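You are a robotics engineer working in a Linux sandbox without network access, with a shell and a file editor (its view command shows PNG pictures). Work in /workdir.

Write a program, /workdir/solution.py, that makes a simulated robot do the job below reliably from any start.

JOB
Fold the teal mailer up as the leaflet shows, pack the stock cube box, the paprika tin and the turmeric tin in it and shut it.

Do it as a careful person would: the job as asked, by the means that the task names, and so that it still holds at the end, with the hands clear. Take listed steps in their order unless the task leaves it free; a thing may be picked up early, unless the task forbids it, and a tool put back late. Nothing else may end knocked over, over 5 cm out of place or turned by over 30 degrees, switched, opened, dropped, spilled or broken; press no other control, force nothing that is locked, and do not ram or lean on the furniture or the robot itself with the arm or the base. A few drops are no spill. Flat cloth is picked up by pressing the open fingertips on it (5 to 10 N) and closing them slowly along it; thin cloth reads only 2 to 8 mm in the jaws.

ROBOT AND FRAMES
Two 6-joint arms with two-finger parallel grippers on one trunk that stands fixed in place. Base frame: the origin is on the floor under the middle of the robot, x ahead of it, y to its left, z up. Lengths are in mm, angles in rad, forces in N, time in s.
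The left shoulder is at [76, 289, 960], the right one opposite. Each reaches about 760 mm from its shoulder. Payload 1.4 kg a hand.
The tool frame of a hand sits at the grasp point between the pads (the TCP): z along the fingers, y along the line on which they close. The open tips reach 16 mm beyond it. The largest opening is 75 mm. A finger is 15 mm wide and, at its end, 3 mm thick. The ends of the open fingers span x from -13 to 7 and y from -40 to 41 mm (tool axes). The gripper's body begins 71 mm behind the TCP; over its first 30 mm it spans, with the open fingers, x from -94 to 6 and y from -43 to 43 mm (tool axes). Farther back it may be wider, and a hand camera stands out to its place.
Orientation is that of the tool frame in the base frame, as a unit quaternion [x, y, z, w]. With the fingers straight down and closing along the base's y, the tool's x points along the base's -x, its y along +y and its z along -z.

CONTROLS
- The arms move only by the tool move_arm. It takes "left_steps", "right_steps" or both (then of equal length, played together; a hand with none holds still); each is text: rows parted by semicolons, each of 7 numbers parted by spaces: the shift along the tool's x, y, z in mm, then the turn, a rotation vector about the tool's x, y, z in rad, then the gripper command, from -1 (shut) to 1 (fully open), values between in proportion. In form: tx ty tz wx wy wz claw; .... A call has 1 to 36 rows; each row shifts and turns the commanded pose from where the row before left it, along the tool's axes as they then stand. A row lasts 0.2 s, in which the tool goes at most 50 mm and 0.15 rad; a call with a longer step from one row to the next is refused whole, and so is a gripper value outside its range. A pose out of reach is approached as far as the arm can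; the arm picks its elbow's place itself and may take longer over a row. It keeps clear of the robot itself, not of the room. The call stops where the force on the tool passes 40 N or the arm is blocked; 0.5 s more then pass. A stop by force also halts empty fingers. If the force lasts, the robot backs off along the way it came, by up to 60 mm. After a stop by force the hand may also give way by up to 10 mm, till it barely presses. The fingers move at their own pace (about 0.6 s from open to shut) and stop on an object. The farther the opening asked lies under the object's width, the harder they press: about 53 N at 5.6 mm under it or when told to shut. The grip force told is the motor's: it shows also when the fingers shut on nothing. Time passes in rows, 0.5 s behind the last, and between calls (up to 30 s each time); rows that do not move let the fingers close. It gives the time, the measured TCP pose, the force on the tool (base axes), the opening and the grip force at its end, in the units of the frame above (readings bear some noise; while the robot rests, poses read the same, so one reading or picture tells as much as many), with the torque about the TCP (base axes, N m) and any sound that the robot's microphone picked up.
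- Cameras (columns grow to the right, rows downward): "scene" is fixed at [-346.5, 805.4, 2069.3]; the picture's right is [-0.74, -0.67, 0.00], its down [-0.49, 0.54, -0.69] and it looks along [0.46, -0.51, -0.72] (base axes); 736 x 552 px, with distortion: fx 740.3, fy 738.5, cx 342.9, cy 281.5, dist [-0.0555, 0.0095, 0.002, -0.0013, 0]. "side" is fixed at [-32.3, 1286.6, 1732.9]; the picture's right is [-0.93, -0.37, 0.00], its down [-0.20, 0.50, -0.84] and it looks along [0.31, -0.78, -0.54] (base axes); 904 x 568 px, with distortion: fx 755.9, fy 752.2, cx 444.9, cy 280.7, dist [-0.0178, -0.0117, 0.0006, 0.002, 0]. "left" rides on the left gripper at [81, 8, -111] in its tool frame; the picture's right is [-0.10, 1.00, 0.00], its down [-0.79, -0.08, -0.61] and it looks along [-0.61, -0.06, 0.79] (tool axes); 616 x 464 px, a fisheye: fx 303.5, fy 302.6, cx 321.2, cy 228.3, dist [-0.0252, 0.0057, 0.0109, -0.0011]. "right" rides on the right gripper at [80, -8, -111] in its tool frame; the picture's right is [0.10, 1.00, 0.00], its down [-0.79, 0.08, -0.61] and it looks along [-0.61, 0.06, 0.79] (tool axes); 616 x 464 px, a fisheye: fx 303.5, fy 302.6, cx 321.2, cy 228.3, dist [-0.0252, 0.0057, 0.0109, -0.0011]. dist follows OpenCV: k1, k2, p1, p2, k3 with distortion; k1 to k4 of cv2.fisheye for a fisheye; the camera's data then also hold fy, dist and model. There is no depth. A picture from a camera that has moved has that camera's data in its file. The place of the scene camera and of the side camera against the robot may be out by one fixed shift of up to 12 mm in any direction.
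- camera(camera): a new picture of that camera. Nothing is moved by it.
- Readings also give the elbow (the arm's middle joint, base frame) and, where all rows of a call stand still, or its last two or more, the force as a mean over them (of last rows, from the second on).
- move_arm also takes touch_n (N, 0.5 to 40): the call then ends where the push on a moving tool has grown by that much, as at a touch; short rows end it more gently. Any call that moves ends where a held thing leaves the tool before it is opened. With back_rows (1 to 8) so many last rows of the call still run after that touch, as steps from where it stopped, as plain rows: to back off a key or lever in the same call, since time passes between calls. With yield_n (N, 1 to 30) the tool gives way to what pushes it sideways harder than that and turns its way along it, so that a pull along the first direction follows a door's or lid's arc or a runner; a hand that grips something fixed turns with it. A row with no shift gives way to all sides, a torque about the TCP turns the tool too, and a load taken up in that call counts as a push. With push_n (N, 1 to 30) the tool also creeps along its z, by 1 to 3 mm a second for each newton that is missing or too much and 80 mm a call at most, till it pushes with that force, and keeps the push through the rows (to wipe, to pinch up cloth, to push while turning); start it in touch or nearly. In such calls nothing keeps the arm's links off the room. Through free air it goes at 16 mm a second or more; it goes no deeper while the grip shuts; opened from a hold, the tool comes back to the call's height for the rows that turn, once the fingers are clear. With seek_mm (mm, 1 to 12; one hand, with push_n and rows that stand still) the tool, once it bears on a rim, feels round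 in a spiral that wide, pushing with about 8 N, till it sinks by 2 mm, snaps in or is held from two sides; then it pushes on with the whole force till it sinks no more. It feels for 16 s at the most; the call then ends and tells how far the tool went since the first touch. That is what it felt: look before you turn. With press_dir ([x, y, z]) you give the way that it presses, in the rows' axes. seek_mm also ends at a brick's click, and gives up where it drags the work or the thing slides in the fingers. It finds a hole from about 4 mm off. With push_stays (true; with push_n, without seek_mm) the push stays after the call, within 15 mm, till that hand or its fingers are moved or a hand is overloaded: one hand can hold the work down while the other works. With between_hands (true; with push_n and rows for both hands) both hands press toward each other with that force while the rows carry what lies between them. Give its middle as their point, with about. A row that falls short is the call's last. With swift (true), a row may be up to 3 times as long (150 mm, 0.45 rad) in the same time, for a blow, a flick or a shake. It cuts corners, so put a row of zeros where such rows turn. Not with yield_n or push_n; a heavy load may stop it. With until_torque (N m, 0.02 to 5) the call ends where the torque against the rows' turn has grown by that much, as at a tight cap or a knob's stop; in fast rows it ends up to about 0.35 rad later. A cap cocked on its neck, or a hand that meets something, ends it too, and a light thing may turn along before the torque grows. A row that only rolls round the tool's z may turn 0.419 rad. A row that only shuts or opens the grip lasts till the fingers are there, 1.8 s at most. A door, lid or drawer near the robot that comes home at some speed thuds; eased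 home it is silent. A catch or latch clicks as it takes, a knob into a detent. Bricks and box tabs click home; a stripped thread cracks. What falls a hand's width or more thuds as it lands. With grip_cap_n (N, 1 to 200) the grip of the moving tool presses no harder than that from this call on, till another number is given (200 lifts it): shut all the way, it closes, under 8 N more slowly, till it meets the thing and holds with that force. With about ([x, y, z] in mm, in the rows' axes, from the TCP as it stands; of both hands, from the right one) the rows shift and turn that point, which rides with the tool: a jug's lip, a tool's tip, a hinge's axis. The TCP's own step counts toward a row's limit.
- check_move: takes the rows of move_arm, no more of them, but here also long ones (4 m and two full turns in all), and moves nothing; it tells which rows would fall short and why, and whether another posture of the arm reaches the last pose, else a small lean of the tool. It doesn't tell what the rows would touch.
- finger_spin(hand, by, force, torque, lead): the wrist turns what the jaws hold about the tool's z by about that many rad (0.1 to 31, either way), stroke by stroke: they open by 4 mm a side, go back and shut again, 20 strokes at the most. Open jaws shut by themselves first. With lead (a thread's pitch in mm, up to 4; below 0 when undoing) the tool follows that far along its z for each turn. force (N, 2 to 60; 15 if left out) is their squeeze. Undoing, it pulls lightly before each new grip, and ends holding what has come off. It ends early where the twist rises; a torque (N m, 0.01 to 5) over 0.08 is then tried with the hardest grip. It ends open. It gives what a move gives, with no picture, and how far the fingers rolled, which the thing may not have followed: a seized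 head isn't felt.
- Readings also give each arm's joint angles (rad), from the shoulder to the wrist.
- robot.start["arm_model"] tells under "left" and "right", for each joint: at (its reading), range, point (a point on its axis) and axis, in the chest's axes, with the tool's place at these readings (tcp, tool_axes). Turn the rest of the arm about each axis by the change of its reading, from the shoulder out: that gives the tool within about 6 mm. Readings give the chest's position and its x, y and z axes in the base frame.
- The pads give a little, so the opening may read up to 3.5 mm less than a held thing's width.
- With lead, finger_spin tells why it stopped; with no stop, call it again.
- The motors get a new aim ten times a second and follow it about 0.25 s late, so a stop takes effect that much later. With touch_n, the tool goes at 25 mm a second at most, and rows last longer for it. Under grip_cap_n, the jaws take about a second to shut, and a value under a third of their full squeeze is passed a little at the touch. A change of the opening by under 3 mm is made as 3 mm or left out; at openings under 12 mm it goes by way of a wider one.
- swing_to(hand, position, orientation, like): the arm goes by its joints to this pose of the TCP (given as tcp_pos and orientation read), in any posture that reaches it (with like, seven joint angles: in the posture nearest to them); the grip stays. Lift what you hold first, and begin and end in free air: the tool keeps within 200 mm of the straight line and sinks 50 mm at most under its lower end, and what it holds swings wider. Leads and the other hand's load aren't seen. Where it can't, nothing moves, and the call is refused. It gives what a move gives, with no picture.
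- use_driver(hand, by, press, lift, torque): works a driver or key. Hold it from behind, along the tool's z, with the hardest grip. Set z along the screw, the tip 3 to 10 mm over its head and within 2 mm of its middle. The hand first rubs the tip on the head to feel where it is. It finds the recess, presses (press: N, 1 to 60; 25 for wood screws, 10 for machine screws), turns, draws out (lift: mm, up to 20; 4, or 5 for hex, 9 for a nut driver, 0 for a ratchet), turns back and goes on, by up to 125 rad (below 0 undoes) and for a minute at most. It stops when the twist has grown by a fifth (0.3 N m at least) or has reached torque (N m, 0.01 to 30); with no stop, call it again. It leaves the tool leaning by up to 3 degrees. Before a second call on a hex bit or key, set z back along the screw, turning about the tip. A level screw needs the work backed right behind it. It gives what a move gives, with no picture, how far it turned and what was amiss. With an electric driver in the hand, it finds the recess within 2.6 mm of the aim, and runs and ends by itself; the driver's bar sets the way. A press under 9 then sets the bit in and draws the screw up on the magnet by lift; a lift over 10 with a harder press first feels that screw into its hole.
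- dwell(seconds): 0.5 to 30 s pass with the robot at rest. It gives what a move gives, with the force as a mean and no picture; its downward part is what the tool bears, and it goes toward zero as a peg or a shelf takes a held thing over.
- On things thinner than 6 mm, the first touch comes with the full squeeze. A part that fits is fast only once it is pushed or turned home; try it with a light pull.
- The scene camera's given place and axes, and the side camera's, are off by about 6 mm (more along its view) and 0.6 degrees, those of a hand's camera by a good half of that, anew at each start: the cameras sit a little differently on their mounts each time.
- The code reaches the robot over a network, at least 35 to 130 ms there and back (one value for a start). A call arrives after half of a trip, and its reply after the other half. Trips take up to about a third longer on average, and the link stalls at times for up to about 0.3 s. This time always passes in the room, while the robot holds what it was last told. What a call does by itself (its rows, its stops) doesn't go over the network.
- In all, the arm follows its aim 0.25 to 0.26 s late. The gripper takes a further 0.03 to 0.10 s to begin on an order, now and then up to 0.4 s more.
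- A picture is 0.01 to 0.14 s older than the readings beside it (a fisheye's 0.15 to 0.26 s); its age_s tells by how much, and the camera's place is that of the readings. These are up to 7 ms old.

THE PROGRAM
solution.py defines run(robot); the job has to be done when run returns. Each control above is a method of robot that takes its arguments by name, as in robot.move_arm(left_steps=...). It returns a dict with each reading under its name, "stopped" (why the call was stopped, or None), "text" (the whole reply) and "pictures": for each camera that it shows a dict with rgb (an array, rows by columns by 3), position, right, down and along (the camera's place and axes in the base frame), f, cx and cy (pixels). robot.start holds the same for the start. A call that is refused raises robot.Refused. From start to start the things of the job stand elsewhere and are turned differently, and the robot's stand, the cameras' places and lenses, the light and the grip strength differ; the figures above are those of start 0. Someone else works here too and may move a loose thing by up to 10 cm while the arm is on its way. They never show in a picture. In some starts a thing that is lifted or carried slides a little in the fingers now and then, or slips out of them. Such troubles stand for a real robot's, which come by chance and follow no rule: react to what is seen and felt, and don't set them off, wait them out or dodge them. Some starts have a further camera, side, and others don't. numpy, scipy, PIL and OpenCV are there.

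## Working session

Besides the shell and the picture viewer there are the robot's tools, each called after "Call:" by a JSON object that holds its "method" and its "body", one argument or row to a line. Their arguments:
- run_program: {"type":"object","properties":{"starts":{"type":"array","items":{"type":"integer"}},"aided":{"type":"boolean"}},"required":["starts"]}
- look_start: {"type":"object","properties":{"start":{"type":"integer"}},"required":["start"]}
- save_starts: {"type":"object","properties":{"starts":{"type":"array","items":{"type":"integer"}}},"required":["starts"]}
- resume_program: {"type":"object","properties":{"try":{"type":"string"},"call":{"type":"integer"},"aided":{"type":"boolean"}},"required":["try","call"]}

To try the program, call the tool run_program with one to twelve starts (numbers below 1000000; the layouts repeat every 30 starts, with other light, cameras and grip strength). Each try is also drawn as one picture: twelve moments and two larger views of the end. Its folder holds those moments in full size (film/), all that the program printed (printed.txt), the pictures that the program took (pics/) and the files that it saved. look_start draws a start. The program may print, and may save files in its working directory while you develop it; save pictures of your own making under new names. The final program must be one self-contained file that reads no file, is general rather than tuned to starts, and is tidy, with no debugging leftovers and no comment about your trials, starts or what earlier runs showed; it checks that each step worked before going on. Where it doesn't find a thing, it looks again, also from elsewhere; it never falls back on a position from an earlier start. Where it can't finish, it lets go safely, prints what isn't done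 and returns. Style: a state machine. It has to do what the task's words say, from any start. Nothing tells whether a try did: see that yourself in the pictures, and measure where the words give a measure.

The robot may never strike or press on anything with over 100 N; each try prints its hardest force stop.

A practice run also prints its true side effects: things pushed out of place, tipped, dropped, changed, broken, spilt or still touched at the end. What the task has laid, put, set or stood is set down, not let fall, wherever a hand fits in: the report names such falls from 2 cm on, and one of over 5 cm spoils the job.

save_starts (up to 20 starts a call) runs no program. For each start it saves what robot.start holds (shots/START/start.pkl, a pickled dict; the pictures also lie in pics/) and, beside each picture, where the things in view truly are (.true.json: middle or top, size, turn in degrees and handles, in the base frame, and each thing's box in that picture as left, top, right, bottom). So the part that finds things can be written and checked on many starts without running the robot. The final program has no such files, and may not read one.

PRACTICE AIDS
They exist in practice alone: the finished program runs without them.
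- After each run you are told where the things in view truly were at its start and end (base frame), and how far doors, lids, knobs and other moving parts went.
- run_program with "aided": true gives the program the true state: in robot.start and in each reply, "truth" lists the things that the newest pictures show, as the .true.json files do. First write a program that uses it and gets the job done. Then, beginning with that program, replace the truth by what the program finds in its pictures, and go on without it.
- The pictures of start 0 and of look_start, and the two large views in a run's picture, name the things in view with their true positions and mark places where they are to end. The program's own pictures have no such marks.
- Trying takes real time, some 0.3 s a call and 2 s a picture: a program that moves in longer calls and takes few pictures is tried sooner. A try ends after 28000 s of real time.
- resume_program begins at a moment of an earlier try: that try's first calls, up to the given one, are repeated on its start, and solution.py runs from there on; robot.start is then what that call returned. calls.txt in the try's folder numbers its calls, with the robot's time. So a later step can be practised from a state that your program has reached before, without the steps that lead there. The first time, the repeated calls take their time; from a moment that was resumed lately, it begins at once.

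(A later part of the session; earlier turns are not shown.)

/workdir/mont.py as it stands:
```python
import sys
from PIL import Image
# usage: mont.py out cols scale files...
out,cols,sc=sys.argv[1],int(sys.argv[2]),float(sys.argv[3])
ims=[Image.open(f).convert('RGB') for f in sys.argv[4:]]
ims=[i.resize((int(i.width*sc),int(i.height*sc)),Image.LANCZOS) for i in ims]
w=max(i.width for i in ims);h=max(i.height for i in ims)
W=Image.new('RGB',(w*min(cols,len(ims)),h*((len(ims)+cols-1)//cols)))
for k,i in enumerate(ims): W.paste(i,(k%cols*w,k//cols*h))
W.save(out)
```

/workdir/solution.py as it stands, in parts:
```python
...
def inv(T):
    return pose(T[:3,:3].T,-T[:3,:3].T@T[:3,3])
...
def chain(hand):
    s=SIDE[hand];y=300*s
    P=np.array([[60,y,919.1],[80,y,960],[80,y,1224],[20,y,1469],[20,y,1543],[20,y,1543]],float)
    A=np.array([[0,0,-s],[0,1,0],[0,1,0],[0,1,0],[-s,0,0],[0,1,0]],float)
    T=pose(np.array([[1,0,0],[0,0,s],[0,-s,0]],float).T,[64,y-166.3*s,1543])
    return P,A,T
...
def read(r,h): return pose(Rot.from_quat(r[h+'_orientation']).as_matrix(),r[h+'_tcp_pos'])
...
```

```bash
cd /workdir; cat > src/a_geom.py <<'E'
import numpy as np
import cv2
from scipy.ndimage import map_coordinates
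from scipy.optimize import least_squares
from scipy.spatial.transform import Rotation


# ---------------------------------------------------------------- geometry

def vec(*values):
    return np.array(values, float)


def unit(v):
    return np.asarray(v, float) / np.linalg.norm(v)


def turn(rotvec):
    return cv2.Rodrigues(np.asarray(rotvec, float))[0]


def rotvec(R):
    return Rotation.from_matrix(R).as_rotvec()


def rx(degrees):
    return turn([np.radians(degrees), 0, 0])


def ry(degrees):
    return turn([0, np.radians(degrees), 0])


def rz(degrees):
    return turn([0, 0, np.radians(degrees)])


def pose(R=None, p=(0, 0, 0)):
    T = np.eye(4)
    if R is not None:
        T[:3, :3] = R
    T[:3, 3] = p
    return T


def nudge(x):
    """The pose made of a shift x[:3] and a rotation vector x[3:6]."""
    return pose(turn(x[3:6]), x[:3])


def inverse(T):
    return pose(T[:3, :3].T, -T[:3, :3].T @ T[:3, 3])


def carry(T, points):
    return np.asarray(points, float) @ T[:3, :3].T + T[:3, 3]


def blend(A, B, t):
    w = rotvec(A[:3, :3].T @ B[:3, :3])
    return pose(A[:3, :3] @ turn(w * t), A[:3, 3] * (1 - t) + B[:3, 3] * t)


def apart(A, B):
    """Distance in mm and angle in rad between two poses."""
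    cosine = (np.trace(A[:3, :3].T @ B[:3, :3]) - 1) / 2
    return np.linalg.norm(A[:3, 3] - B[:3, 3]), np.arccos(np.clip(cosine, -1, 1))


def sind(degrees):
    return np.sin(np.radians(degrees))


def cosd(degrees):
    return np.cos(np.radians(degrees))


# ---------------------------------------------------------------- kinematics

SIDE = {'left': 1, 'right': -1}
OTHER = {'left': 'right', 'right': 'left'}
DOWN = np.diag([-1.0, 1.0, -1.0])
TIP = vec(0, 0, 16)
LIMITS = np.array([[-2.583, 3.019], [-1.536, 2.059], [0.42, 3.054],
                   [-1.536, 1.536], [0.035, 3.107], [-2.059, 2.059]])


class Chain:
    """One arm as built: joint axes with all joints at zero, and both ways of solving it."""

    def __init__(self, side):
        y = 300.0 * side
        self.side = side
        self.shoulder = vec(60, y, 960)
        self.points = np.array([[60, y, 919], [80, y, 960], [80, y, 1224],
                                [20, y, 1469], [20, y, 1543], [20, y, 1543]])
        self.axes = np.array([[0, 0, -side], [0, 1, 0], [0, 1, 0],
                              [0, 1, 0], [-side, 0, 0], [0, 1, 0]], float)
        self.tool = pose(np.array([[1, 0, 0], [0, 0, -side], [0, side, 0]]),
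                         [64, y - 166.3 * side, 1543])

    def forward(self, q):
        """The tool's pose, and a point on each joint's axis with its direction."""
        T, points, axes = np.eye(4), [], []
        for p, a, angle in zip(self.points, self.axes, q):
            points.append(T[:3, :3] @ p + T[:3, 3])
            axes.append(T[:3, :3] @ a)
            R = turn(a * angle)
            T = T @ pose(R, p - R @ p)
        return T @ self.tool, np.array(points), np.array(axes)

    def solve(self, T):
        """Joint angles for a tool pose; beyond reach the elbow comes out past its limit."""
        x, z, upper, lower = T[:3, 0], T[:3, 2], 264.0, 252.24
        wrist = T[:3, 3] - 44 * x - 166.3 * z - self.shoulder
        heading = np.arctan2(wrist[1], wrist[0])
        out = vec(np.cos(heading), np.sin(heading), 0)
        lean = np.arccos(np.clip(-self.side * (z[1] * out[0] - z[0] * out[1]), -1, 1))
        pitch = np.arctan2(z @ out, z[2]) % (2 * np.pi)
        r, h = wrist @ out - 20 - 74 * np.sin(pitch), wrist[2] - 74 * np.cos(pitch)
        cosine = (r * r + h * h - upper ** 2 - lower ** 2) / (2 * upper * lower)
        bend = np.arccos(max(cosine, -1)) if cosine <= 1 else 1 - cosine
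        lift = np.arctan2(r, h) - np.arctan2(lower * np.sin(bend), upper + lower * np.cos(bend))
        elbow = bend + np.arctan2(60, 245)
        level = out * np.cos(pitch) - vec(0, 0, np.sin(pitch))
        roll = -self.side * np.arctan2(z @ np.cross(level, x), level @ x)
        return vec(-self.side * heading, lift, elbow, pitch - lift - elbow, lean, roll)

    def load(self, q):
        """Roughly the torque of the arm's own weight on each joint, in N m."""
        T, points, axes = self.forward(q)
        masses = ((1, (points[1] + points[2]) / 2, 1.2), (2, (points[2] + points[3]) / 2, 0.9),
                  (3, points[4], 0.8), (5, carry(T, (-34, 0, -96)), 0.75))
        torque = np.zeros(6)
        for last, at, kg in masses:
            arm = at - points[:last + 1]
            a = axes[:last + 1]
            torque[:last + 1] += 0.00981 * kg * (a[:, 1] * arm[:, 0] - a[:, 0] * arm[:, 1])
        return torque


def leeway(q):
    """How far the nearest joint is from its limit, in rad."""
    return min((q - LIMITS[:, 0]).min(), (LIMITS[:, 1] - q).min())
E
cat > src/b_cam.py <<'E'


# ---------------------------------------------------------------- cameras

MOUNTS = {'left': nudge(vec(80.4, 7.8, -111.1, -0.497, -0.547, 1.601)),
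          'right': nudge(vec(80.3, -8.0, -111.0, -0.534, -0.484, 1.415))}


class View:
    """A picture with its lens and the pose of its camera."""

    def __init__(self, picture):
        self.rgb = np.asarray(picture['rgb'])
        self.focal = vec(picture['f'], picture.get('fy', picture['f']))
        self.centre = vec(picture['cx'], picture['cy'])
        self.dist = np.r_[picture.get('dist', []), np.zeros(5)][:5]
        self.fisheye = picture.get('model') == 'fisheye'
        u, _, vt = np.linalg.svd(np.array([picture[k] for k in ('right', 'down', 'along')], float).T)
        self.pose = pose(u @ vt, picture['position'])
        self.size = self.rgb.shape[1::-1]
        colour = self.rgb.astype(np.float32)
        red, green, blue = colour.transpose(2, 0, 1)
        self.light = colour.mean(2)
        self.teal = (np.minimum(green, 1.15 * blue) - red) / (self.light + 10)

    def lens(self, X):
        """Pixels of points given in the camera's own axes."""
        d = self.dist
        if self.fisheye:
            r = np.hypot(X[..., 0], X[..., 1]) + 1e-9
            angle = np.minimum(np.arctan2(r, X[..., 2]), 1.9)
            s = angle * angle
            flat = X[..., :2] * (angle * (1 + s * (d[0] + s * (d[1] + s * (d[2] + s * d[3])))) / r)[..., None]
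        else:
            depth = np.maximum(X[..., 2], 1.0)
            a, b = X[..., 0] / depth, X[..., 1] / depth
            s = np.minimum(a * a + b * b, 2.0)
            k = 1 + s * (d[0] + s * (d[1] + s * d[4]))
            flat = np.stack([a * k + 2 * d[2] * a * b + d[3] * (s + 2 * a * a),
                             b * k + 2 * d[3] * a * b + d[2] * (s + 2 * b * b)], -1)
        return flat * self.focal + self.centre

    def project(self, points, camera=None):
        camera = self.pose if camera is None else camera
        return self.lens((np.asarray(points, float) - camera[:3, 3]) @ camera[:3, :3])

    def rays(self, pixels):
        """Directions of pixels, in the camera's own axes."""
        pixels = np.asarray(pixels, float).reshape(-1, 2)
        flat = (pixels - self.centre) / self.focal
        guess = flat.copy()
        for _ in range(8):
            r = np.linalg.norm(guess, axis=1, keepdims=True) + 1e-9
            if self.fisheye:
                X = np.c_[guess / r * np.sin(r), np.cos(r)]
            else:
                X = np.c_[guess, np.ones(len(guess))] / np.sqrt(1 + r * r)
            guess += flat - (self.lens(X) - self.centre) / self.focal
        return X

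    def on_plane(self, pixels, height):
        rays = self.rays(pixels) @ self.pose[:3, :3].T
        return self.pose[:3, 3] + rays * ((height - self.pose[2, 3]) / rays[:, 2:])


def sample(image, pixels, outside=0.0):
    return map_coordinates(image, [pixels[..., 1], pixels[..., 0]], order=1, cval=outside)


def across(view, points, along, camera):
    """Pixels of points on edges, and the edges' unit normals in the picture."""
    pixels = view.project(points, camera)
    tangent = view.project(points + along, camera) - pixels
    normal = np.c_[-tangent[:, 1], tangent[:, 0]]
    return pixels, normal / (np.linalg.norm(normal, axis=1, keepdims=True) + 1e-9)


def find_steps(image, pixels, normals, reach):
    """Along each normal the strongest rise of the image: offset, height, and the values either side."""
    offsets = np.arange(-reach - 1.5, reach + 1.6, 0.25)
    line = sample(image, pixels[:, None] + offsets[None, :, None] * normals[:, None])
    rise = line[:, 12:] - line[:, :-12]
    best = rise.argmax(1)
    rows = np.arange(len(best))
    window = line[rows[:, None], best[:, None] + np.arange(13)]
    height = rise[rows, best] * (best > 0) * (best < rise.shape[1] - 1)
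    share = np.clip((window - window[:, :1]) / np.maximum(height, 1e-6)[:, None], 0, 1)
    where = offsets[best] + 0.25 * (12.5 - share.sum(1))
    return where, height, window[:, 0], window[:, -1]


FINGER_EDGES = (((-6.2, 37.5, 14.6), (-32.1, 37.5, -21.4), 14, -1),
                ((3.9, 37.5, 14.6), (-3.8, 37.5, 14.6), 5, -1),
                ((5.6, 41.3, 13.0), (5.6, 44.4, -4.4), 14, 1),
                ((5.6, 38.2, 14.6), (5.6, 39.5, 14.6), 3, 0))


def find_mount(view, nominal):
    """How a hand camera sits on its tool, from the outline of the open fingertips."""
    points, along, outward = [], [], []
    for side in (-1, 1):
        for a, b, count, facing in FINGER_EDGES:
            a, b = vec(*a) * (1, side, 1), vec(*b) * (1, side, 1)
            points += list(a + np.linspace(0.05, 0.95, count)[:, None] * (b - a))
            along += [unit(b - a)] * count
            outward += [facing * side] * count
    points, along, outward = np.array(points), np.array(along), np.array(outward)
    x, green = np.zeros(6), view.rgb[..., 1].astype(np.float32)
    for reach in (14, 7, 3, 2):
        pixels, normals = across(view, points, along, nominal @ nudge(x))
        normals *= np.where(outward != 0, np.sign(normals[:, 0] * outward), -np.sign(normals[:, 1]))[:, None]
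        where, height, dark, _ = find_steps(np.log(green + 30), pixels, normals, reach)
        if reach < 4:
            where = find_steps(green, pixels, normals, reach)[0]
        good = (height > 0.25) & (dark < np.log(140))
        seen = pixels + where[:, None] * normals

        def misfit(x):
            off = ((view.project(points, nominal @ nudge(x)) - seen) * normals).sum(1)
            return np.r_[off * good / 0.4, x[:3] / 3, x[3:] / 0.005]
        x = least_squares(misfit, x, loss='soft_l1').x
    return x if good.mean() > 0.6 else None
E
cat > src/c_arm.py <<'E'


# ---------------------------------------------------------------- arms

FRICTION = np.radians([0.22, 0.72, 0.42, 0.30, 0.38, 0.32])
STIFFNESS = vec(80, 80, 80, 40, 15, 15)
ERROR_SIZE = np.r_[np.radians([1.0, 1.5, 1.5, 3, 3, 5]), [4, 4, 4], np.radians([0.5, 0.5, 0.5]),
                   np.radians([0.01, 0.1, 0.2, 0.4, 0.4, 0.1]), np.radians([0.08] * 6)]


class Trouble(Exception):
    """A step did not work out."""


class Arm:
    """One arm with its calibration. Poses are true poses; joint angles are the motors' readings."""

    def __init__(self, hand, reading):
        self.hand = hand
        self.chain = Chain(SIDE[hand])
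        self.errors = np.zeros(len(ERROR_SIZE))
        self.mount = MOUNTS[hand]
        self.note(reading)
        self.rebase()
        self.claw = float(np.clip(self.width / 37.5 - 1, -1, 1))

    def note(self, reading):
        self.read = pose(Rotation.from_quat(reading[self.hand + '_orientation']).as_matrix(),
                         reading[self.hand + '_tcp_pos'])
        self.q = np.delete(reading[self.hand + '_joint angles'], 2)
        self.width = reading[self.hand + '_gripper_width']
        self.force = vec(*reading[self.hand + '_ft_force'])

    def rebase(self):
        """Take the place where the arm stands for its command."""
        self.sent, self.aim = self.read, self.q.copy()
        self.lead, self.push = np.zeros(6), np.zeros(3)

    def strain(self):
        """On which side of its play each joint lies, from -1 to 1."""
        return np.clip((self.chain.solve(self.sent) - self.q) / (0.5 * FRICTION), -1, 1)

    def stand(self, errors):
        return pose(p=self.chain.shoulder) @ nudge(errors[6:12]) @ pose(p=-self.chain.shoulder)

    def true_pose(self, q, strain, errors=None, load=None):
        e = self.errors if errors is None else errors
        load = self.chain.load(q) if load is None else load
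        return self.stand(e) @ self.chain.forward(q + e[:6] + e[12:18] * load + e[18:] * strain)[0]

    def joints_for(self, T):
        e = self.errors
        q = self.chain.solve(inverse(self.stand(e)) @ T) - e[:6]
        return q - e[12:18] * self.chain.load(q)

    @property
    def now(self):
        return self.true_pose(self.q, self.strain())

    @property
    def meant(self):
        return self.true_pose(self.aim, np.zeros(6))

    def order(self, q, push):
        """The pose to command so that the joints come to q while the fingertips push with a force."""
        self.lead = np.clip(self.lead + (q - self.aim) / np.radians(0.12), -1, 1)
        self.aim, self.push = q, push
        T, points, axes = self.chain.forward(q)
        torque = np.cross(axes, carry(T, TIP) - points) @ push / 1000
        return self.chain.forward(q + (FRICTION - self.errors[18:]) * self.lead + torque / STIFFNESS)[0]


class Step:
    """A waypoint: a tool pose, the force that the fingertips exert there, and the opening in mm."""

    def __init__(self, T, push=(0, 0, 0), width=None):
        self.T, self.push, self.width = T, vec(*push), width


class Body:
    """Both arms, moved along paths of true poses."""

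    def __init__(self, robot):
        self.robot = robot
        self.reading = robot.start
        self.arms = {hand: Arm(hand, robot.start) for hand in SIDE}
        self.sounds = []

    def __getitem__(self, hand):
        return self.arms[hand]

    def hear(self, reading):
        self.reading = reading
        for arm in self.arms.values():
            arm.note(reading)
        self.sounds += [line for line in reading['text'].split('\n') if 'sound' in line or 'heard' in line]

    def play(self, rows, **options):
        """Play rows of (joints, push, claw) for each hand; False if the robot stopped the move."""
        orders = {}
        for hand, path in rows.items():
            orders[hand] = [(self[hand].order(q, push), claw) for q, push, claw in path]
        fine = {hand: [] for hand in rows}
        last = {hand: self[hand].sent for hand in rows}
        for i in range(len(next(iter(orders.values())))):
            gaps = [apart(last[hand], orders[hand][i][0]) for hand in rows]
            parts = int(max(max(mm / 48, rad / 0.145) for mm, rad in gaps)) + 1
            for hand in rows:
                T, claw = orders[hand][i]
                fine[hand] += [(blend(last[hand], T, (k + 1) / parts), claw) for k in range(parts)]
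                last[hand] = T
        for first in range(0, len(next(iter(fine.values()))), 36):
            steps = {}
            for hand, path in fine.items():
                arm, text = self[hand], []
                for T, claw in path[first:first + 36]:
                    D = inverse(arm.sent) @ T
                    text.append(' '.join(f'{v:.5f}' for v in (*D[:3, 3], *rotvec(D[:3, :3]), claw)))
                    arm.sent, arm.claw = T, claw
                steps[hand + '_steps'] = ';'.join(text)
            self.hear(self.robot.move_arm(**steps, **options))
            if self.reading['stopped']:
                for hand in rows:
                    self[hand].rebase()
                return False
        return True

    def move(self, paths, speed=90, spin=0.6, by_joints=False, **options):
        """Take hands through lists of waypoints, in step with each other."""
        paths = {hand: [s if isinstance(s, Step) else Step(s) for s in (p if isinstance(p, list) else [p])]
                 for hand, p in paths.items()}
        rows = {hand: [] for hand in paths}
        last = {hand: (self[hand].meant, self[hand].aim, self[hand].push, self[hand].claw) for hand in paths}
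        for i in range(max(map(len, paths.values()))):
            goals = {hand: path[min(i, len(path) - 1)] for hand, path in paths.items()}
            count = 1
            for hand, goal in goals.items():
                mm, rad = apart(last[hand][0], goal.T)
                newton = np.linalg.norm(goal.push - last[hand][2])
                count = max(count, int(np.ceil(max(mm / speed, rad / spin, newton / 15) / 0.2)))
            for hand, goal in goals.items():
                T, q, push, claw = last[hand]
                end = self[hand].joints_for(goal.T)
                shut = claw if goal.width is None else float(np.clip(goal.width / 37.5 - 1, -1, 1))
                for t in np.arange(1, count + 1) / count:
                    joints = q + (end - q) * t if by_joints else self[hand].joints_for(blend(T, goal.T, t))
                    if leeway(joints) < min(0.0, leeway(q)):
                        raise Trouble(f'the {hand} hand cannot reach {np.round(goal.T[:3, 3])}')
                    rows[hand].append((joints, push + (goal.push - push) * t, claw + (shut - claw) * t))
                last[hand] = (goal.T, end, goal.push, shut)
        return self.play(rows, **options)

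    def look(self, camera):
        view = View(self.robot.camera(camera=camera)['pictures'][camera])
        view.name = camera
        if camera in SIDE:
            arm = self[camera]
            view.q, view.strain, view.width = arm.q.copy(), arm.strain(), arm.width
            view.pose = arm.now @ arm.mount
        return view
E
cat > src/d_flat.py <<'E'


HALF_OUTLINE = [(-117, 10), (-117, 95), (-114.5, 95), (-112, 127), (-99, 150), (-66, 150), (-64, 148), (-64, 97),
                (-60, 97), (-60, 157), (-56, 157), (-53, 219), (53, 219), (56, 157), (60, 157), (60, 97), (64, 97),
                (64, 148), (66, 150), (99, 150), (112, 127), (114.5, 95), (117, 95), (117, 88), (121, 88),
                (125, 101), (135, 114), (150, 126), (167, 136), (207, 136), (224, 88), (232, 88), (232, 83), (265, 83), (277, 77), (283, 63)]
OUTLINE = np.array(HALF_OUTLINE + [(u, -v) for u, v in HALF_OUTLINE[::-1]], float)
CARD = 2.5
TABLE = 740.0


def outline_points():
    points, along = [], []
    for a, b in zip(OUTLINE[:-1], OUTLINE[1:]):
        length = np.linalg.norm(b - a)
        slit = max(abs(abs(a[0]) - 62), abs(abs(b[0]) - 62)) < 3
        if length > 22 and not slit:
            t = np.arange(3, length - 2, 4)[:, None] / length
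            points += list(a + t * (b - a))
            along += [(b - a) / length] * len(t)
    count = len(points)
    return np.c_[points, np.full(count, CARD)], np.c_[along, np.zeros(count)]


def camera_over_blank(view, camera, reaches=(30, 18, 9, 4, 2, 2)):
    """Refine a camera's pose in the flat blank's frame. Gives the pose, its weight and the count of edge points."""
    points, along = outline_points()
    x = np.zeros(6)
    for reach in reaches:
        guess = camera @ nudge(x)
        pixels, normals = across(view, points, along, guess)
        inward = view.project(points - np.cross((0, 0, 1), along), guess) - pixels
        normals *= np.sign((inward * normals).sum(1))[:, None]
        where, height, _, _ = find_steps(view.teal, pixels, normals, reach)
        seen = pixels + where[:, None] * normals
        good = (height > 0.12) & (sample(view.light, seen - 3 * normals) > 0.9 * sample(view.light, seen + 3 * normals))
        if good.sum() < 30:
            return camera, None, 0

        def misfit(x):
            off = ((view.project(points[good], camera @ nudge(x)) - seen[good]) * normals[good]).sum(1)
            return np.r_[off, x[:3] / 30, x[3:] / 0.2]
        fit = least_squares(misfit, x, loss='cauchy', f_scale=max(0.6, reach / 5))
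        x = fit.x
    spread = np.linalg.inv(fit.jac.T @ fit.jac) * 0.5 ** 2 + np.diag([0.3 ** 2] * 3 + [0.002 ** 2] * 3)
    return camera @ nudge(x), np.linalg.cholesky(np.linalg.inv(spread)).T, int((abs(fit.fun[:-6]) < 0.8).sum())


def frame_of(place):
    return pose(rz(place[2]), (place[0], place[1], TABLE))


def calibrate(body, shots, place):
    """Fit both arms' errors and the blank's place to pictures of the flat blank."""
    size = len(ERROR_SIZE)
    loads = [body[view.name].chain.load(view.q) for view, _, _ in shots]

    def misfit(x):
        blank, out = frame_of(place + x[:3]), [x[3:], x[:3] / 100]
        for (view, camera, weight), load in zip(shots, loads):
            arm = body[view.name]
            errors = (x[3:3 + size] if view.name == 'left' else x[3 + size:]) * ERROR_SIZE
            D = inverse(blank @ camera) @ arm.true_pose(view.q, view.strain, errors, load) @ arm.mount
            out.append(weight @ np.r_[D[:3, 3], cv2.Rodrigues(D[:3, :3])[0].ravel()])
        return np.concatenate(out)
    fit = least_squares(misfit, np.zeros(3 + 2 * size), loss='soft_l1', f_scale=2.0, max_nfev=25)
    body['left'].errors = fit.x[3:3 + size] * ERROR_SIZE
    body['right'].errors = fit.x[3 + size:] * ERROR_SIZE
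    return place + fit.x[:3], np.sqrt(np.mean(fit.fun[3 + 2 * size:] ** 2))
E
cat > src/z_dev.py <<'E'


# ---- development aids
import pickle, os, sys
np.set_printoptions(precision=1, suppress=True, linewidth=200)
SHORT={'front wall':'F','back wall':'B','left front ear':'eLF','right front ear':'eRF','left back ear':'eLB','right back ear':'eRB','left outer wall':'oL','right outer wall':'oR','left wall top':'tL','right wall top':'tR','left inner wall':'iL','right inner wall':'iR','lid':'lid','left lid wing':'wL','right lid wing':'wR','tuck flap':'flap'}
def truth(r):
    return {t['name'].replace('teal mailer ',''):t for t in r.get('truth') or []}
def tline(r):
    T=truth(r);m=T.get('teal mailer');s=''
    if m: s=f"M({m['centre'][0]:.0f},{m['centre'][1]:.0f},{m['centre'][2]:.0f},{m['yaw']+90:.0f},t{m['tilt']})"
    return s+' '+' '.join(f"{k}={T[n]['now']:.0f}" for n,k in SHORT.items() if n in T and abs(T[n]['now'])>=1)
class Counted:
    def __init__(s,robot,n=0): s._r=robot;s.n=n;s.start=robot.start;s.Refused=robot.Refused;s.last=robot.start
    def __getattr__(s,k):
        f=getattr(s._r,k)
        def g(**a):
            s.n+=1;s.last=f(**a);return s.last
        return g
def checkpoint(name,body,**more):
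    r=body.robot;body.robot=None;rd=body.reading;body.reading=None
    pickle.dump(dict(n=r.n,arms={h:{k:v for k,v in a.__dict__.items() if k!='chain'} for h,a in body.arms.items()},**more),open(f'ck_{name}.pkl','wb'));body.robot=r;body.reading=rd
    print(f'CHECKPOINT {name} call {r.n}')
def restore(robot,path):
    d=pickle.load(open('/workdir/runs/'+path,'rb'));robot=Counted(robot,d['n'])
    if 'left_tcp_pos' not in robot.start: robot.start=robot.dwell(seconds=0.5)
    body=Body(robot)
    for h in SIDE: body[h].__dict__.update(d['arms'][h])
    return body,d
E
cat > mk.sh <<'E'
#!/bin/bash
# mk.sh exp.py : experiment program = library + aids + experiment
cat src/[a-y]_*.py src/z_dev.py "$@" > solution.py
E
cat > x_cal.py <<'E'
PARK={h:pose(DOWN,[270,400*SIDE[h],950]) for h in SIDE}
def quick_cal(robot):
    robot=Counted(robot);b=Body(robot);m=truth(robot.start)['teal mailer'];place=vec(*m['centre'][:2],m['yaw']+90);rng=np.random.default_rng(1)
    b.move({'right':PARK['right']},speed=240,by_joints=True);shots=[];M=frame_of(place)
    for h in SIDE:
        n=0;ms=[];s=SIDE[h];C=[]
        while len(C)<8:
            R=rz(rng.uniform(-70,70)-s*10+(20 if s<0 else 0))@ry(rng.uniform(-40,15))@rx(rng.uniform(-25,25))@DOWN
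            T=pose(R,M[:3,3]+[rng.uniform(-60,90),rng.uniform(-120,120),rng.uniform(70,130)])
            if leeway(b[h].joints_for(T))>.12: C.append(T)
        while C:
            T=C.pop(np.argmin([np.abs(b[h].joints_for(T)-b[h].q).max() for T in C]))
            b.move({h:[T,T]},speed=200,spin=.7,by_joints=True);v=b.look(h)
            cam,w,n=camera_over_blank(v,inverse(M)@v.pose);x=find_mount(v,MOUNTS[h])
            if x is not None: ms.append(x)
            if n>60: shots.append((v,cam,w))
        b[h].mount=MOUNTS[h]@nudge(np.median(ms,0))
        b.move({h:PARK[h]},speed=240,by_joints=True)
    p,rms=calibrate(b,shots,place);print('place',place,p,'rms',rms,len(shots))
    for h in SIDE: print(h,b[h].errors/ERROR_SIZE)
    return b,p
E
cat > e4.py <<'E'
def tool(yaw,tilt,roll=0): return rz(yaw)@ry(-tilt)@rx(roll)@DOWN
def at(M,p,R,pt=TIP): return M@pose(R,vec(*p)-R@pt)
def run(robot):
    b,place=quick_cal(robot);M=frame_of(place);checkpoint('cal',b,place=place)
    def rep(tag,h):
        a=b[h];print(tag,h,'tip',carry(inverse(M)@a.now,TIP),'dq',np.degrees(a.chain.solve(a.sent)-a.q),'F',a.force,b.reading.get(h+'_ft_torque'),tline(b.reading))
    for h,yaw in(('right',60),('left',-30)):
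        R=tool(yaw,10)
        b.move({h:Step(at(M,(0,0,60),R),width=0)},speed=200,by_joints=True)
        for z in(20,10,5,2.5):
            b.move({h:at(M,(0,0,z),R)},speed=30);rep(f'z{z}',h)
        for f in(2,4,8,12,16,8,0):
            b.move({h:Step(at(M,(0,0,2.5),R),(0,0,-f))},speed=30);rep(f'f{f}',h)
        b.move({h:at(M,(0,0,60),R)});b.move({h:PARK[h]},speed=240,by_joints=True)
E
./mk.sh x_cal.py e4.py; python3 -c "
exec(open('solution.py').read())
c=Chain(1);q=vec(.3,.5,1.5,.5,1.2,.3);print(c.solve(c.forward(q)[0])*100,c.load(q));c=Chain(-1);print(c.solve(c.forward(q)[0])*100,c.load(q))
d=pickle.load(open('shots/11/start.pkl','rb'));v=View(d['pictures']['left']);print(find_mount(v,MOUNTS['left']));M=frame_of((364,84,-6));print(camera_over_blank(v,inverse(M)@v.pose)[::2]);print(apart(Chain(1).forward(Arm('left',d).q)[0],Arm('left',d).read),apart(Chain(-1).forward(Arm('right',d).q)[0],Arm('right',d).read))
"
```

```text
[ 30.  50. 150.  50. 120.  30.] [ 0.   9.5  5.8  0.9  0.2 -0. ]
[ 30.  50. 150.  50. 120.  30.] [ 0.   9.5  5.8  0.9  0.2 -0. ]
[ 2.1 -0.6 -3.3 -0.   0.   0. ]
(array([[   0.1,    0.8,    0.6, -169.3],
       [   1. ,   -0.1,   -0.1,  -36.8],
       [  -0. ,    0.6,   -0.8,  327.5],
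       [   0. ,    0. ,    0. ,    1. ]]), 255)
(np.float64(0.1718467788215037), np.float64(0.001702338424748237)) (np.float64(0.2024430839870328), np.float64(0.0009337245770964986))
```

Call:
{"method": "run_program", "body": {
  "starts": [11],
  "aided": true
}}

```text
start 11: the program ran to its end; ended at 84 s after 63 calls; force stops 0; side effects: none; picture: runs/007_start11/film.png
truly, at the start (base frame, mm): teal mailer middle [364.0, 84.0, 741.0], turned -96.0 degrees; stock cube box middle [683.0, -249.0, 762.0], turned -71.0 degrees; teal mailer inside top [368.0, 84.0, 743.0], turned -96.0 degrees; paprika tin middle [603.0, -277.0, 762.0], turned -71.0 degrees; turmeric tin middle [523.0, -305.0, 762.0], turned -71.0 degrees; teal mailer front wall middle [277.0, 93.0, 741.0], turned to 0.0 degrees (shut 90.0, open 0.0); teal mailer right front ear middle [265.0, -27.0, 741.0], turned to -0.0 degrees (shut 90.0, open 0.0); teal mailer right outer wall middle [351.0, -43.0, 741.0], turned to -0.0 degrees (shut 90.0, open 0.0); teal mailer right wall top middle [347.0, -75.0, 741.0], turned to 0.0 degrees (shut 90.0, open 0.0); teal mailer right inner wall middle [344.0, -107.0, 741.0], turned to 0.0 degrees (shut 90.0, open 0.0); teal mailer left front ear middle [290.0, 214.0, 741.0], turned to -0.0 degrees (shut 90.0, open 0.0); teal mailer back wall middle [452.0, 75.0, 741.0], turned to -0.0 degrees (shut 90.0, open 0.0); teal mailer right back ear middle [437.0, -45.0, 741.0], turned to 0.0 degrees (shut 90.0, open 0.0); teal mailer left outer wall middle [377.0, 211.0, 741.0], turned to -0.0 degrees (shut 90.0, open 0.0); teal mailer left wall top middle [381.0, 243.0, 741.0], turned to 0.0 degrees (shut 90.0, open 0.0);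 teal mailer left back ear middle [463.0, 195.0, 741.0], turned to 0.0 degrees (shut 90.0, open 0.0)
truly, at the end (base frame, mm): teal mailer middle [364.0, 84.0, 741.0], turned -96.0 degrees; stock cube box middle [683.0, -249.0, 762.0], turned -71.0 degrees; teal mailer inside top [368.0, 84.0, 743.0], turned -96.0 degrees; paprika tin middle [603.0, -277.0, 762.0], turned -71.0 degrees; turmeric tin middle [523.0, -305.0, 762.0], turned -71.0 degrees; teal mailer left inner wall middle [384.0, 275.0, 742.0], turned to -0.0 degrees (shut 90.0, open 0.0); teal mailer left front ear middle [290.0, 214.0, 742.0], turned to 0.0 degrees (shut 90.0, open 0.0); teal mailer left wall top middle [381.0, 243.0, 742.0], turned to -0.0 degrees (shut 90.0, open 0.0); teal mailer left outer wall middle [377.0, 211.0, 742.0], turned to 0.0 degrees (shut 90.0, open 0.0); teal mailer left back ear middle [463.0, 195.0, 742.0], turned to 0.0 degrees (shut 90.0, open 0.0); teal mailer front wall middle [277.0, 93.0, 742.0], turned to 0.0 degrees (shut 90.0, open 0.0); teal mailer right inner wall middle [344.0, -107.0, 742.0], turned to -0.0 degrees (shut 90.0, open 0.0); red lead middle [606.0, -460.0, 743.0]; teal mailer right wall top middle [347.0, -75.0, 742.0], turned to -0.0 degrees (shut 90.0, open 0.0); goods board middle [603.0, -277.0, 746.0], turned -71.0 degrees; teal mailer left lid wing middle [550.0, 173.0, 742.0], turned to 0.0 degrees (shut 90.0, open 0.0)
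truly, parts that move: teal mailer front wall turns from 90 (shut) to 0 (open) degrees: 0 at the start, 0 to 0 on the way, 0 at the end; teal mailer right front ear turns from 90 (shut) to 0 (open) degrees: -0 at the start, -0 to -0 on the way, 0 at the end; teal mailer right outer wall turns from 90 (shut) to 0 (open) degrees: -0 at the start, -0 to -0 on the way, 0 at the end; teal mailer right wall top turns from 90 (shut) to 0 (open) degrees: 0 at the start, 0 to 0 on the way, -0 at the end; teal mailer right inner wall turns from 90 (shut) to 0 (open) degrees: 0 at the start, 0 to 0 on the way, -0 at the end; teal mailer left front ear turns from 90 (shut) to 0 (open) degrees: -0 at the start, -0 to -0 on the way, 0 at the end; teal mailer back wall turns from 90 (shut) to 0 (open) degrees: -0 at the start, -0 to -0 on the way, 0 at the end; teal mailer right back ear turns from 90 (shut) to 0 (open) degrees: 0 at the start, 0 to 0 on the way, 0 at the end
,84,741,-6,t0) 
z5 right tip [-0.7  0.5  5.2] dq [ 0.1  0.7  0.4 -0.3  0.1  0.2] F [0.4 0.8 1.3] [-0.01, 0.02, 0.0] M(364,84,741,-6,t0) 
z2.5 right tip [-0.4  0.8  3.6] dq [ 0.1  0.9  0.3 -0.2  0.1  0.2] F [1.2 2.7 1.9] [0.0, 0.02, -0.03] M(364,84,741,-6,t0) 
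f2 right tip [-0.9 -0.   2.6] dq [ 0.1  1.5  0.6 -0.3  0.1  0.2] F [-1.1 -2.7  4.1] [0.0, -0.02, 0.0] M(364,84,741,-6,t0) 
f4 right tip [-1.1 -0.4  1.7] dq [ 0.1  2.1  1.  -0.3  0.1  0.2] F [-0.3 -1.4  5.8] [-0.02, 0.02, -0.02] M(364,84,741,-6,t0) 
f8 right tip [-1.5 -0.1  1. ] dq [ 0.1  3.1  2.1 -0.5  0.1  0.1] F [-5.  -5.8 10.7] [-0.02, 0.05, -0.04] M(364,84,741,-6,t0) 
f12 right tip [-1.2 -0.3  1. ] dq [ 0.1  4.5  2.8 -0.5 -0.   0.1] F [ 1.4  1.7 14.7] [-0.04, 0.06, -0.02] M(364,84,741,-6,t0) 
f16 right tip [-1.6 -1.1 -0.1] dq [ 0.1  5.6  3.8 -0.8 -0.1  0.1] F [ 0.1 -0.1 18.5] [-0.01, 0.07, -0.02] M(364,84,741,-6,t0) 
f8 right tip [-0.4 -0.4  1.7] dq [ 0.1  3.3  1.9 -0.4  0.   0.1] F [ 3.7  3.5 10.5] [-0.09, 0.11, -0.02] M(364,84,741,-6,t0) 
f0 right tip [-0.3 -0.2  3.2] dq [ 0.1  0.5  1.  -0.9  0.1  0.1] F [ 0.6 -0.1  1.7] [-0.06, 0.0, -0.03] M(364,84,741,-6,t0) 
z20 left tip [-1.1  0.2 19.5] dq [ 0.1  0.7  0.4 -0.4  0.3  0.2] F [0.4 0.3 1.5] [-0.01, 0.01, -0.01] M(364,84,741,-6,t0) 
z10 left tip [-2.3  0.3  9.9] dq [ 0.1  0.9  0.1 -0.4  0.3  0.1] F [ 1.5 -0.8  0.2] [0.04, 0.08, -0.04] M(364,84,741,-6,t0) 
z5 left tip [-2.7  0.7  5.2] dq [ 0.1  1.  -0.1 -0.4  0.3  0.1] F [-0.6  0.4  2.2] [0.02, 0.05, -0.06] M(364,84,741,-6,t0) 
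z2.5 left tip [-2.1  0.9  3.8] dq [ 0.2  1.1  0.  -0.5  0.3  0.1] F [-2.3  1.5  3.4] [0.03, 0.07, 0.01] M(364,84,741,-6,t0) 
f2 left tip [-2.6  0.7  3.4] dq [ 0.1  1.6  0.3 -0.5  0.3  0.1] F [-2.9  1.1  4.3] [0.09, 0.04, -0.03] M(364,84,741,-6,t0) 
f4 left tip [-2.4  1.   3.3] dq [ 0.1  2.   0.8 -0.7  0.2  0.1] F [-0.5  0.9  6.4] [0.03, 0.05, 0.0] M(364,84,741,-6,t0) 
f8 left tip [-3.   1.4  2.2] dq [ 0.1  2.9  1.2 -0.5  0.2  0.1] F [ 0.1  0.  10. ] [0.02, 0.03, -0.02] M(364,84,741,-6,t0) 
f12 left tip [-4.  -0.   1.9] dq [-0.   3.8  1.9 -0.6  0.2  0.1] F [ 0.5 -1.  14.1] [0.03, 0.12, 0.01] M(364,84,741,-6,t0) 
f16 left tip [-4.8 -1.   1.5] dq [-0.1  4.7  2.4 -0.6  0.1  0.1] F [ 2.8 -1.  17.5] [0.08, 0.17, 0.01] M(364,84,741,-6,t0) 
f8 left tip [-3.3  0.4  2.2] dq [-0.   2.8  1.4 -0.8 -0.   0.1] F [-1.2  0.7 10.9] [0.0, -0.05, 0.01] M(364,84,741,-6,t0) 
f0 left tip [-2.2  1.3  3.3] dq [ 0.1  0.8  0.4 -1.   0.1  0.1] F [-2.2  2.3  3.8] [0.01, 0.04, 0.0] M(364,84,741,-6,t0)
```

```bash
cd /workdir; grep CHECK runs/007_start11/printed.txt; head -3 runs/007_start11/printed.txt
cat > x_util.py <<'E'
def tool(yaw,tilt,roll=0): return rz(yaw)@rx(roll)@ry(-tilt)@DOWN
def at(M,p,R,pt=TIP): return M@pose(R,vec(*p)-R@pt)
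def low(R,w=0):
    # the lowest corner of the closed tips, as a tool point
    C=np.array([[x,y,16] for x in(-5,6) for y in(-3-w/2,3+w/2)]);return (C@R.T)[:,2].min()-(R@TIP)[2]
def mk(b,M):
    def rep(tag,h):
        a=b[h];print(tag,h[0],'tip',carry(inverse(M)@a.now,TIP),'F',a.force@M[:3,:3],tline(b.robot.last),b.reading['stopped'] or '',*b.sounds);b.sounds.clear()
    return rep
E
cat > e5.py <<'E'
def run(robot):
    b,d=restore(robot,'007_start11/ck_cal.pkl');M=frame_of(d['place']);rep=mk(b,M);W=M[:3,:3]
    R=tool(60,30);b.move({'right':Step(at(M,(0,-20,60),R),width=0)},speed=200,by_joints=True)
    b.move({'right':[at(M,(0,-20,6),R),Step(at(M,(0,-20,5),R),(0,0,-12))]},speed=50)
    R=tool(0,0,-10);z=-low(R)
    b.move({'left':Step(at(M,(0,235,50),R),width=0)},speed=200,by_joints=True)
    b.move({'left':[at(M,(0,232,z+3),R),Step(at(M,(0,232,z),R),(0,0,-1.5))]},speed=40);b.look('left');rep('down','left')
    b.move({'left':[Step(at(M,(0,222,z),R),W@(0,-1,-1)),Step(at(M,(0,222,z),R),W@(0,-3,0))]},speed=20);rep('in','left')
    for h in(3,6,10,15,25,40):
        th=np.degrees(np.arcsin(h/121));b.move({'left':Step(at(M,(0,98+121*cosd(th)+3,z+h),R),W@(0,-3,0))},speed=20);rep(f'up{h}','left')
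    b.look('left');b.look('side');b.look('right')
E
./mk.sh x_cal.py x_util.py e5.py; python3 -c "
exec(open('solution.py').read());print(tool(0,0,-10)@vec(0,0,1)*10,tool(0,30)@vec(0,0,1)*10)"
```

```text
CHECKPOINT cal call 35
place [364.  84.  -6.] [360.1  86.5  -5.7] rms 1.2462353015590775 16
left [-0.5  0.2  0.5 -0.1 -0.6 -1.1  0.2 -0.   0.3  0.3 -1.8  0.2 -0.   0.4  0.3  0.5  0.2 -0.  -1.9  0.3  0.2 -0.9  0.  -0.7]
right [-0.1 -0.5  0.6  0.1 -0.3  0.3 -0.1  0.  -0.5 -0.2 -0.6 -0.   0.   0.7 -0.5  0.8  1.4  0.  -0.8  0.   0.3 -0.4 -0.3 -1. ]
[ 0.  -1.7 -9.8] [ 5.   0.  -8.7]
```

Call:
{"method": "resume_program", "body": {
  "try": "007_start11",
  "call": 35,
  "aided": true
}}

```text
start 11: the program ran to its end; ended at 60 s after 15 calls; force stops 0; side effects: kit box is still touched; picture: runs/008_start11/film.png
truly, at the start (base frame, mm): teal mailer middle [364.0, 84.0, 741.0], turned -96.0 degrees; stock cube box middle [683.0, -249.0, 762.0], turned -71.0 degrees; teal mailer inside top [368.0, 84.0, 743.0], turned -96.0 degrees; paprika tin middle [603.0, -277.0, 762.0], turned -71.0 degrees; turmeric tin middle [523.0, -305.0, 762.0], turned -71.0 degrees; teal mailer front wall middle [277.0, 93.0, 741.0], turned to 0.0 degrees (shut 90.0, open 0.0); teal mailer right front ear middle [265.0, -27.0, 741.0], turned to -0.0 degrees (shut 90.0, open 0.0); teal mailer right outer wall middle [351.0, -43.0, 741.0], turned to -0.0 degrees (shut 90.0, open 0.0); teal mailer right wall top middle [347.0, -75.0, 741.0], turned to 0.0 degrees (shut 90.0, open 0.0); teal mailer right inner wall middle [344.0, -107.0, 741.0], turned to 0.0 degrees (shut 90.0, open 0.0); teal mailer left front ear middle [290.0, 214.0, 741.0], turned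 to -0.0 degrees (shut 90.0, open 0.0); teal mailer back wall middle [452.0, 75.0, 741.0], turned to -0.0 degrees (shut 90.0, open 0.0); teal mailer right back ear middle [437.0, -45.0, 741.0], turned to 0.0 degrees (shut 90.0, open 0.0); teal mailer left outer wall middle [377.0, 211.0, 741.0], turned to -0.0 degrees (shut 90.0, open 0.0); teal mailer left wall top middle [381.0, 243.0, 741.0], turned to 0.0 degrees (shut 90.0, open 0.0); teal mailer left back ear middle [463.0, 195.0, 741.0], turned to 0.0 degrees (shut 90.0, open 0.0)
truly, at the end (base frame, mm): teal mailer middle [364.0, 84.0, 741.0], turned -96.0 degrees; stock cube box middle [683.0, -249.0, 762.0], turned -71.0 degrees; teal mailer inside top [368.0, 84.0, 743.0], turned -96.0 degrees; paprika tin middle [603.0, -277.0, 762.0], turned -71.0 degrees; turmeric tin middle [523.0, -305.0, 762.0], turned -71.0 degrees; teal mailer left inner wall middle [384.0, 275.0, 743.0], turned to 0.6 degrees (shut 90.0, open 0.0); teal mailer left wall top middle [381.0, 243.0, 742.0], turned to 0.8 degrees (shut 90.0, open 0.0); teal mailer front wall middle [277.0, 93.0, 741.0], turned to 0.0 degrees (shut 90.0, open 0.0); teal mailer left outer wall middle [377.0, 211.0, 742.0], turned to 0.6 degrees (shut 90.0, open 0.0); teal mailer back wall middle [452.0, 75.0, 741.0], turned to 0.0 degrees (shut 90.0, open 0.0); teal mailer right outer wall middle [351.0, -43.0, 741.0], turned to 0.0 degrees (shut 90.0, open 0.0); teal mailer right front ear middle [265.0, -27.0, 742.0], turned to 0.0 degrees (shut 90.0, open 0.0); teal mailer right wall top middle [347.0, -75.0, 742.0], turned to -0.0 degrees (shut 90.0, open 0.0); teal mailer right back ear middle [438.0, -45.0, 741.0], turned to 0.0 degrees (shut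 90.0, open 0.0); teal mailer left front ear middle [291.0, 214.0, 742.0], turned to 0.0 degrees (shut 90.0, open 0.0); teal mailer left back ear middle [463.0, 195.0, 742.0], turned to 0.0 degrees (shut 90.0, open 0.0)
truly, parts that move: teal mailer front wall turns from 90 (shut) to 0 (open) degrees: 0 at the start, 0 to 0 on the way, 0 at the end; teal mailer right front ear turns from 90 (shut) to 0 (open) degrees: -0 at the start, -0 to -0 on the way, 0 at the end; teal mailer right outer wall turns from 90 (shut) to 0 (open) degrees: -0 at the start, -0 to -0 on the way, 0 at the end; teal mailer right wall top turns from 90 (shut) to 0 (open) degrees: 0 at the start, 0 to 0 on the way, -0 at the end; teal mailer right inner wall turns from 90 (shut) to 0 (open) degrees: 0 at the start, 0 to 0 on the way, -0 at the end; teal mailer left front ear turns from 90 (shut) to 0 (open) degrees: -0 at the start, -0 to -0 on the way, 0 at the end; teal mailer back wall turns from 90 (shut) to 0 (open) degrees: -0 at the start, -0 to -0 on the way, 0 at the end; teal mailer right back ear turns from 90 (shut) to 0 (open) degrees: 0 at the start, 0 to 0 on the way, 0 at the end
down l tip [ -2.9 230.8  -0.1] F [-0.8  1.8  4.7] M(364,84,741,-6,t0)  
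in l tip [ -0.8 218.6   0.8] F [ 2.2  2.6 -0.2] M(364,84,741,-6,t0)  
up3 l tip [ -1.  219.3   2.4] F [-2.5  0.8 -0.9] M(364,84,741,-6,t0)  
up6 l tip [ -0.7 218.6   5.1] F [ 0.5  2.  -2.6] M(364,84,741,-6,t0) oL=2 
up10 l tip [  1.8 211.8  12.1] F [ 2.3  1.3 -2.6] M(364,84,741,-6,t0)  
up15 l tip [  0.9 211.5  16.9] F [ 1.2  0.3 -2.3] M(364,84,741,-6,t0)  
up25 l tip [ -1.2 208.5  25.4] F [-0.8  0.2 -1.7] M(364,84,741,-6,t0)  
up40 l tip [ -1.3 203.5  40.9] F [ 0.7  0.3 -2.5] M(364,84,741,-6,t0)
```

```bash
cd /workdir; ls runs/008_start11/pics; python3 mont.py /tmp/a.png 2 1.2 $(ls runs/008_start11/pics/*.png | tail -4)
```

```text
049_left.json
049_left.png
059_left.json
059_left.png
060_side.json
060_side.png
061_right.json
061_right.png
```

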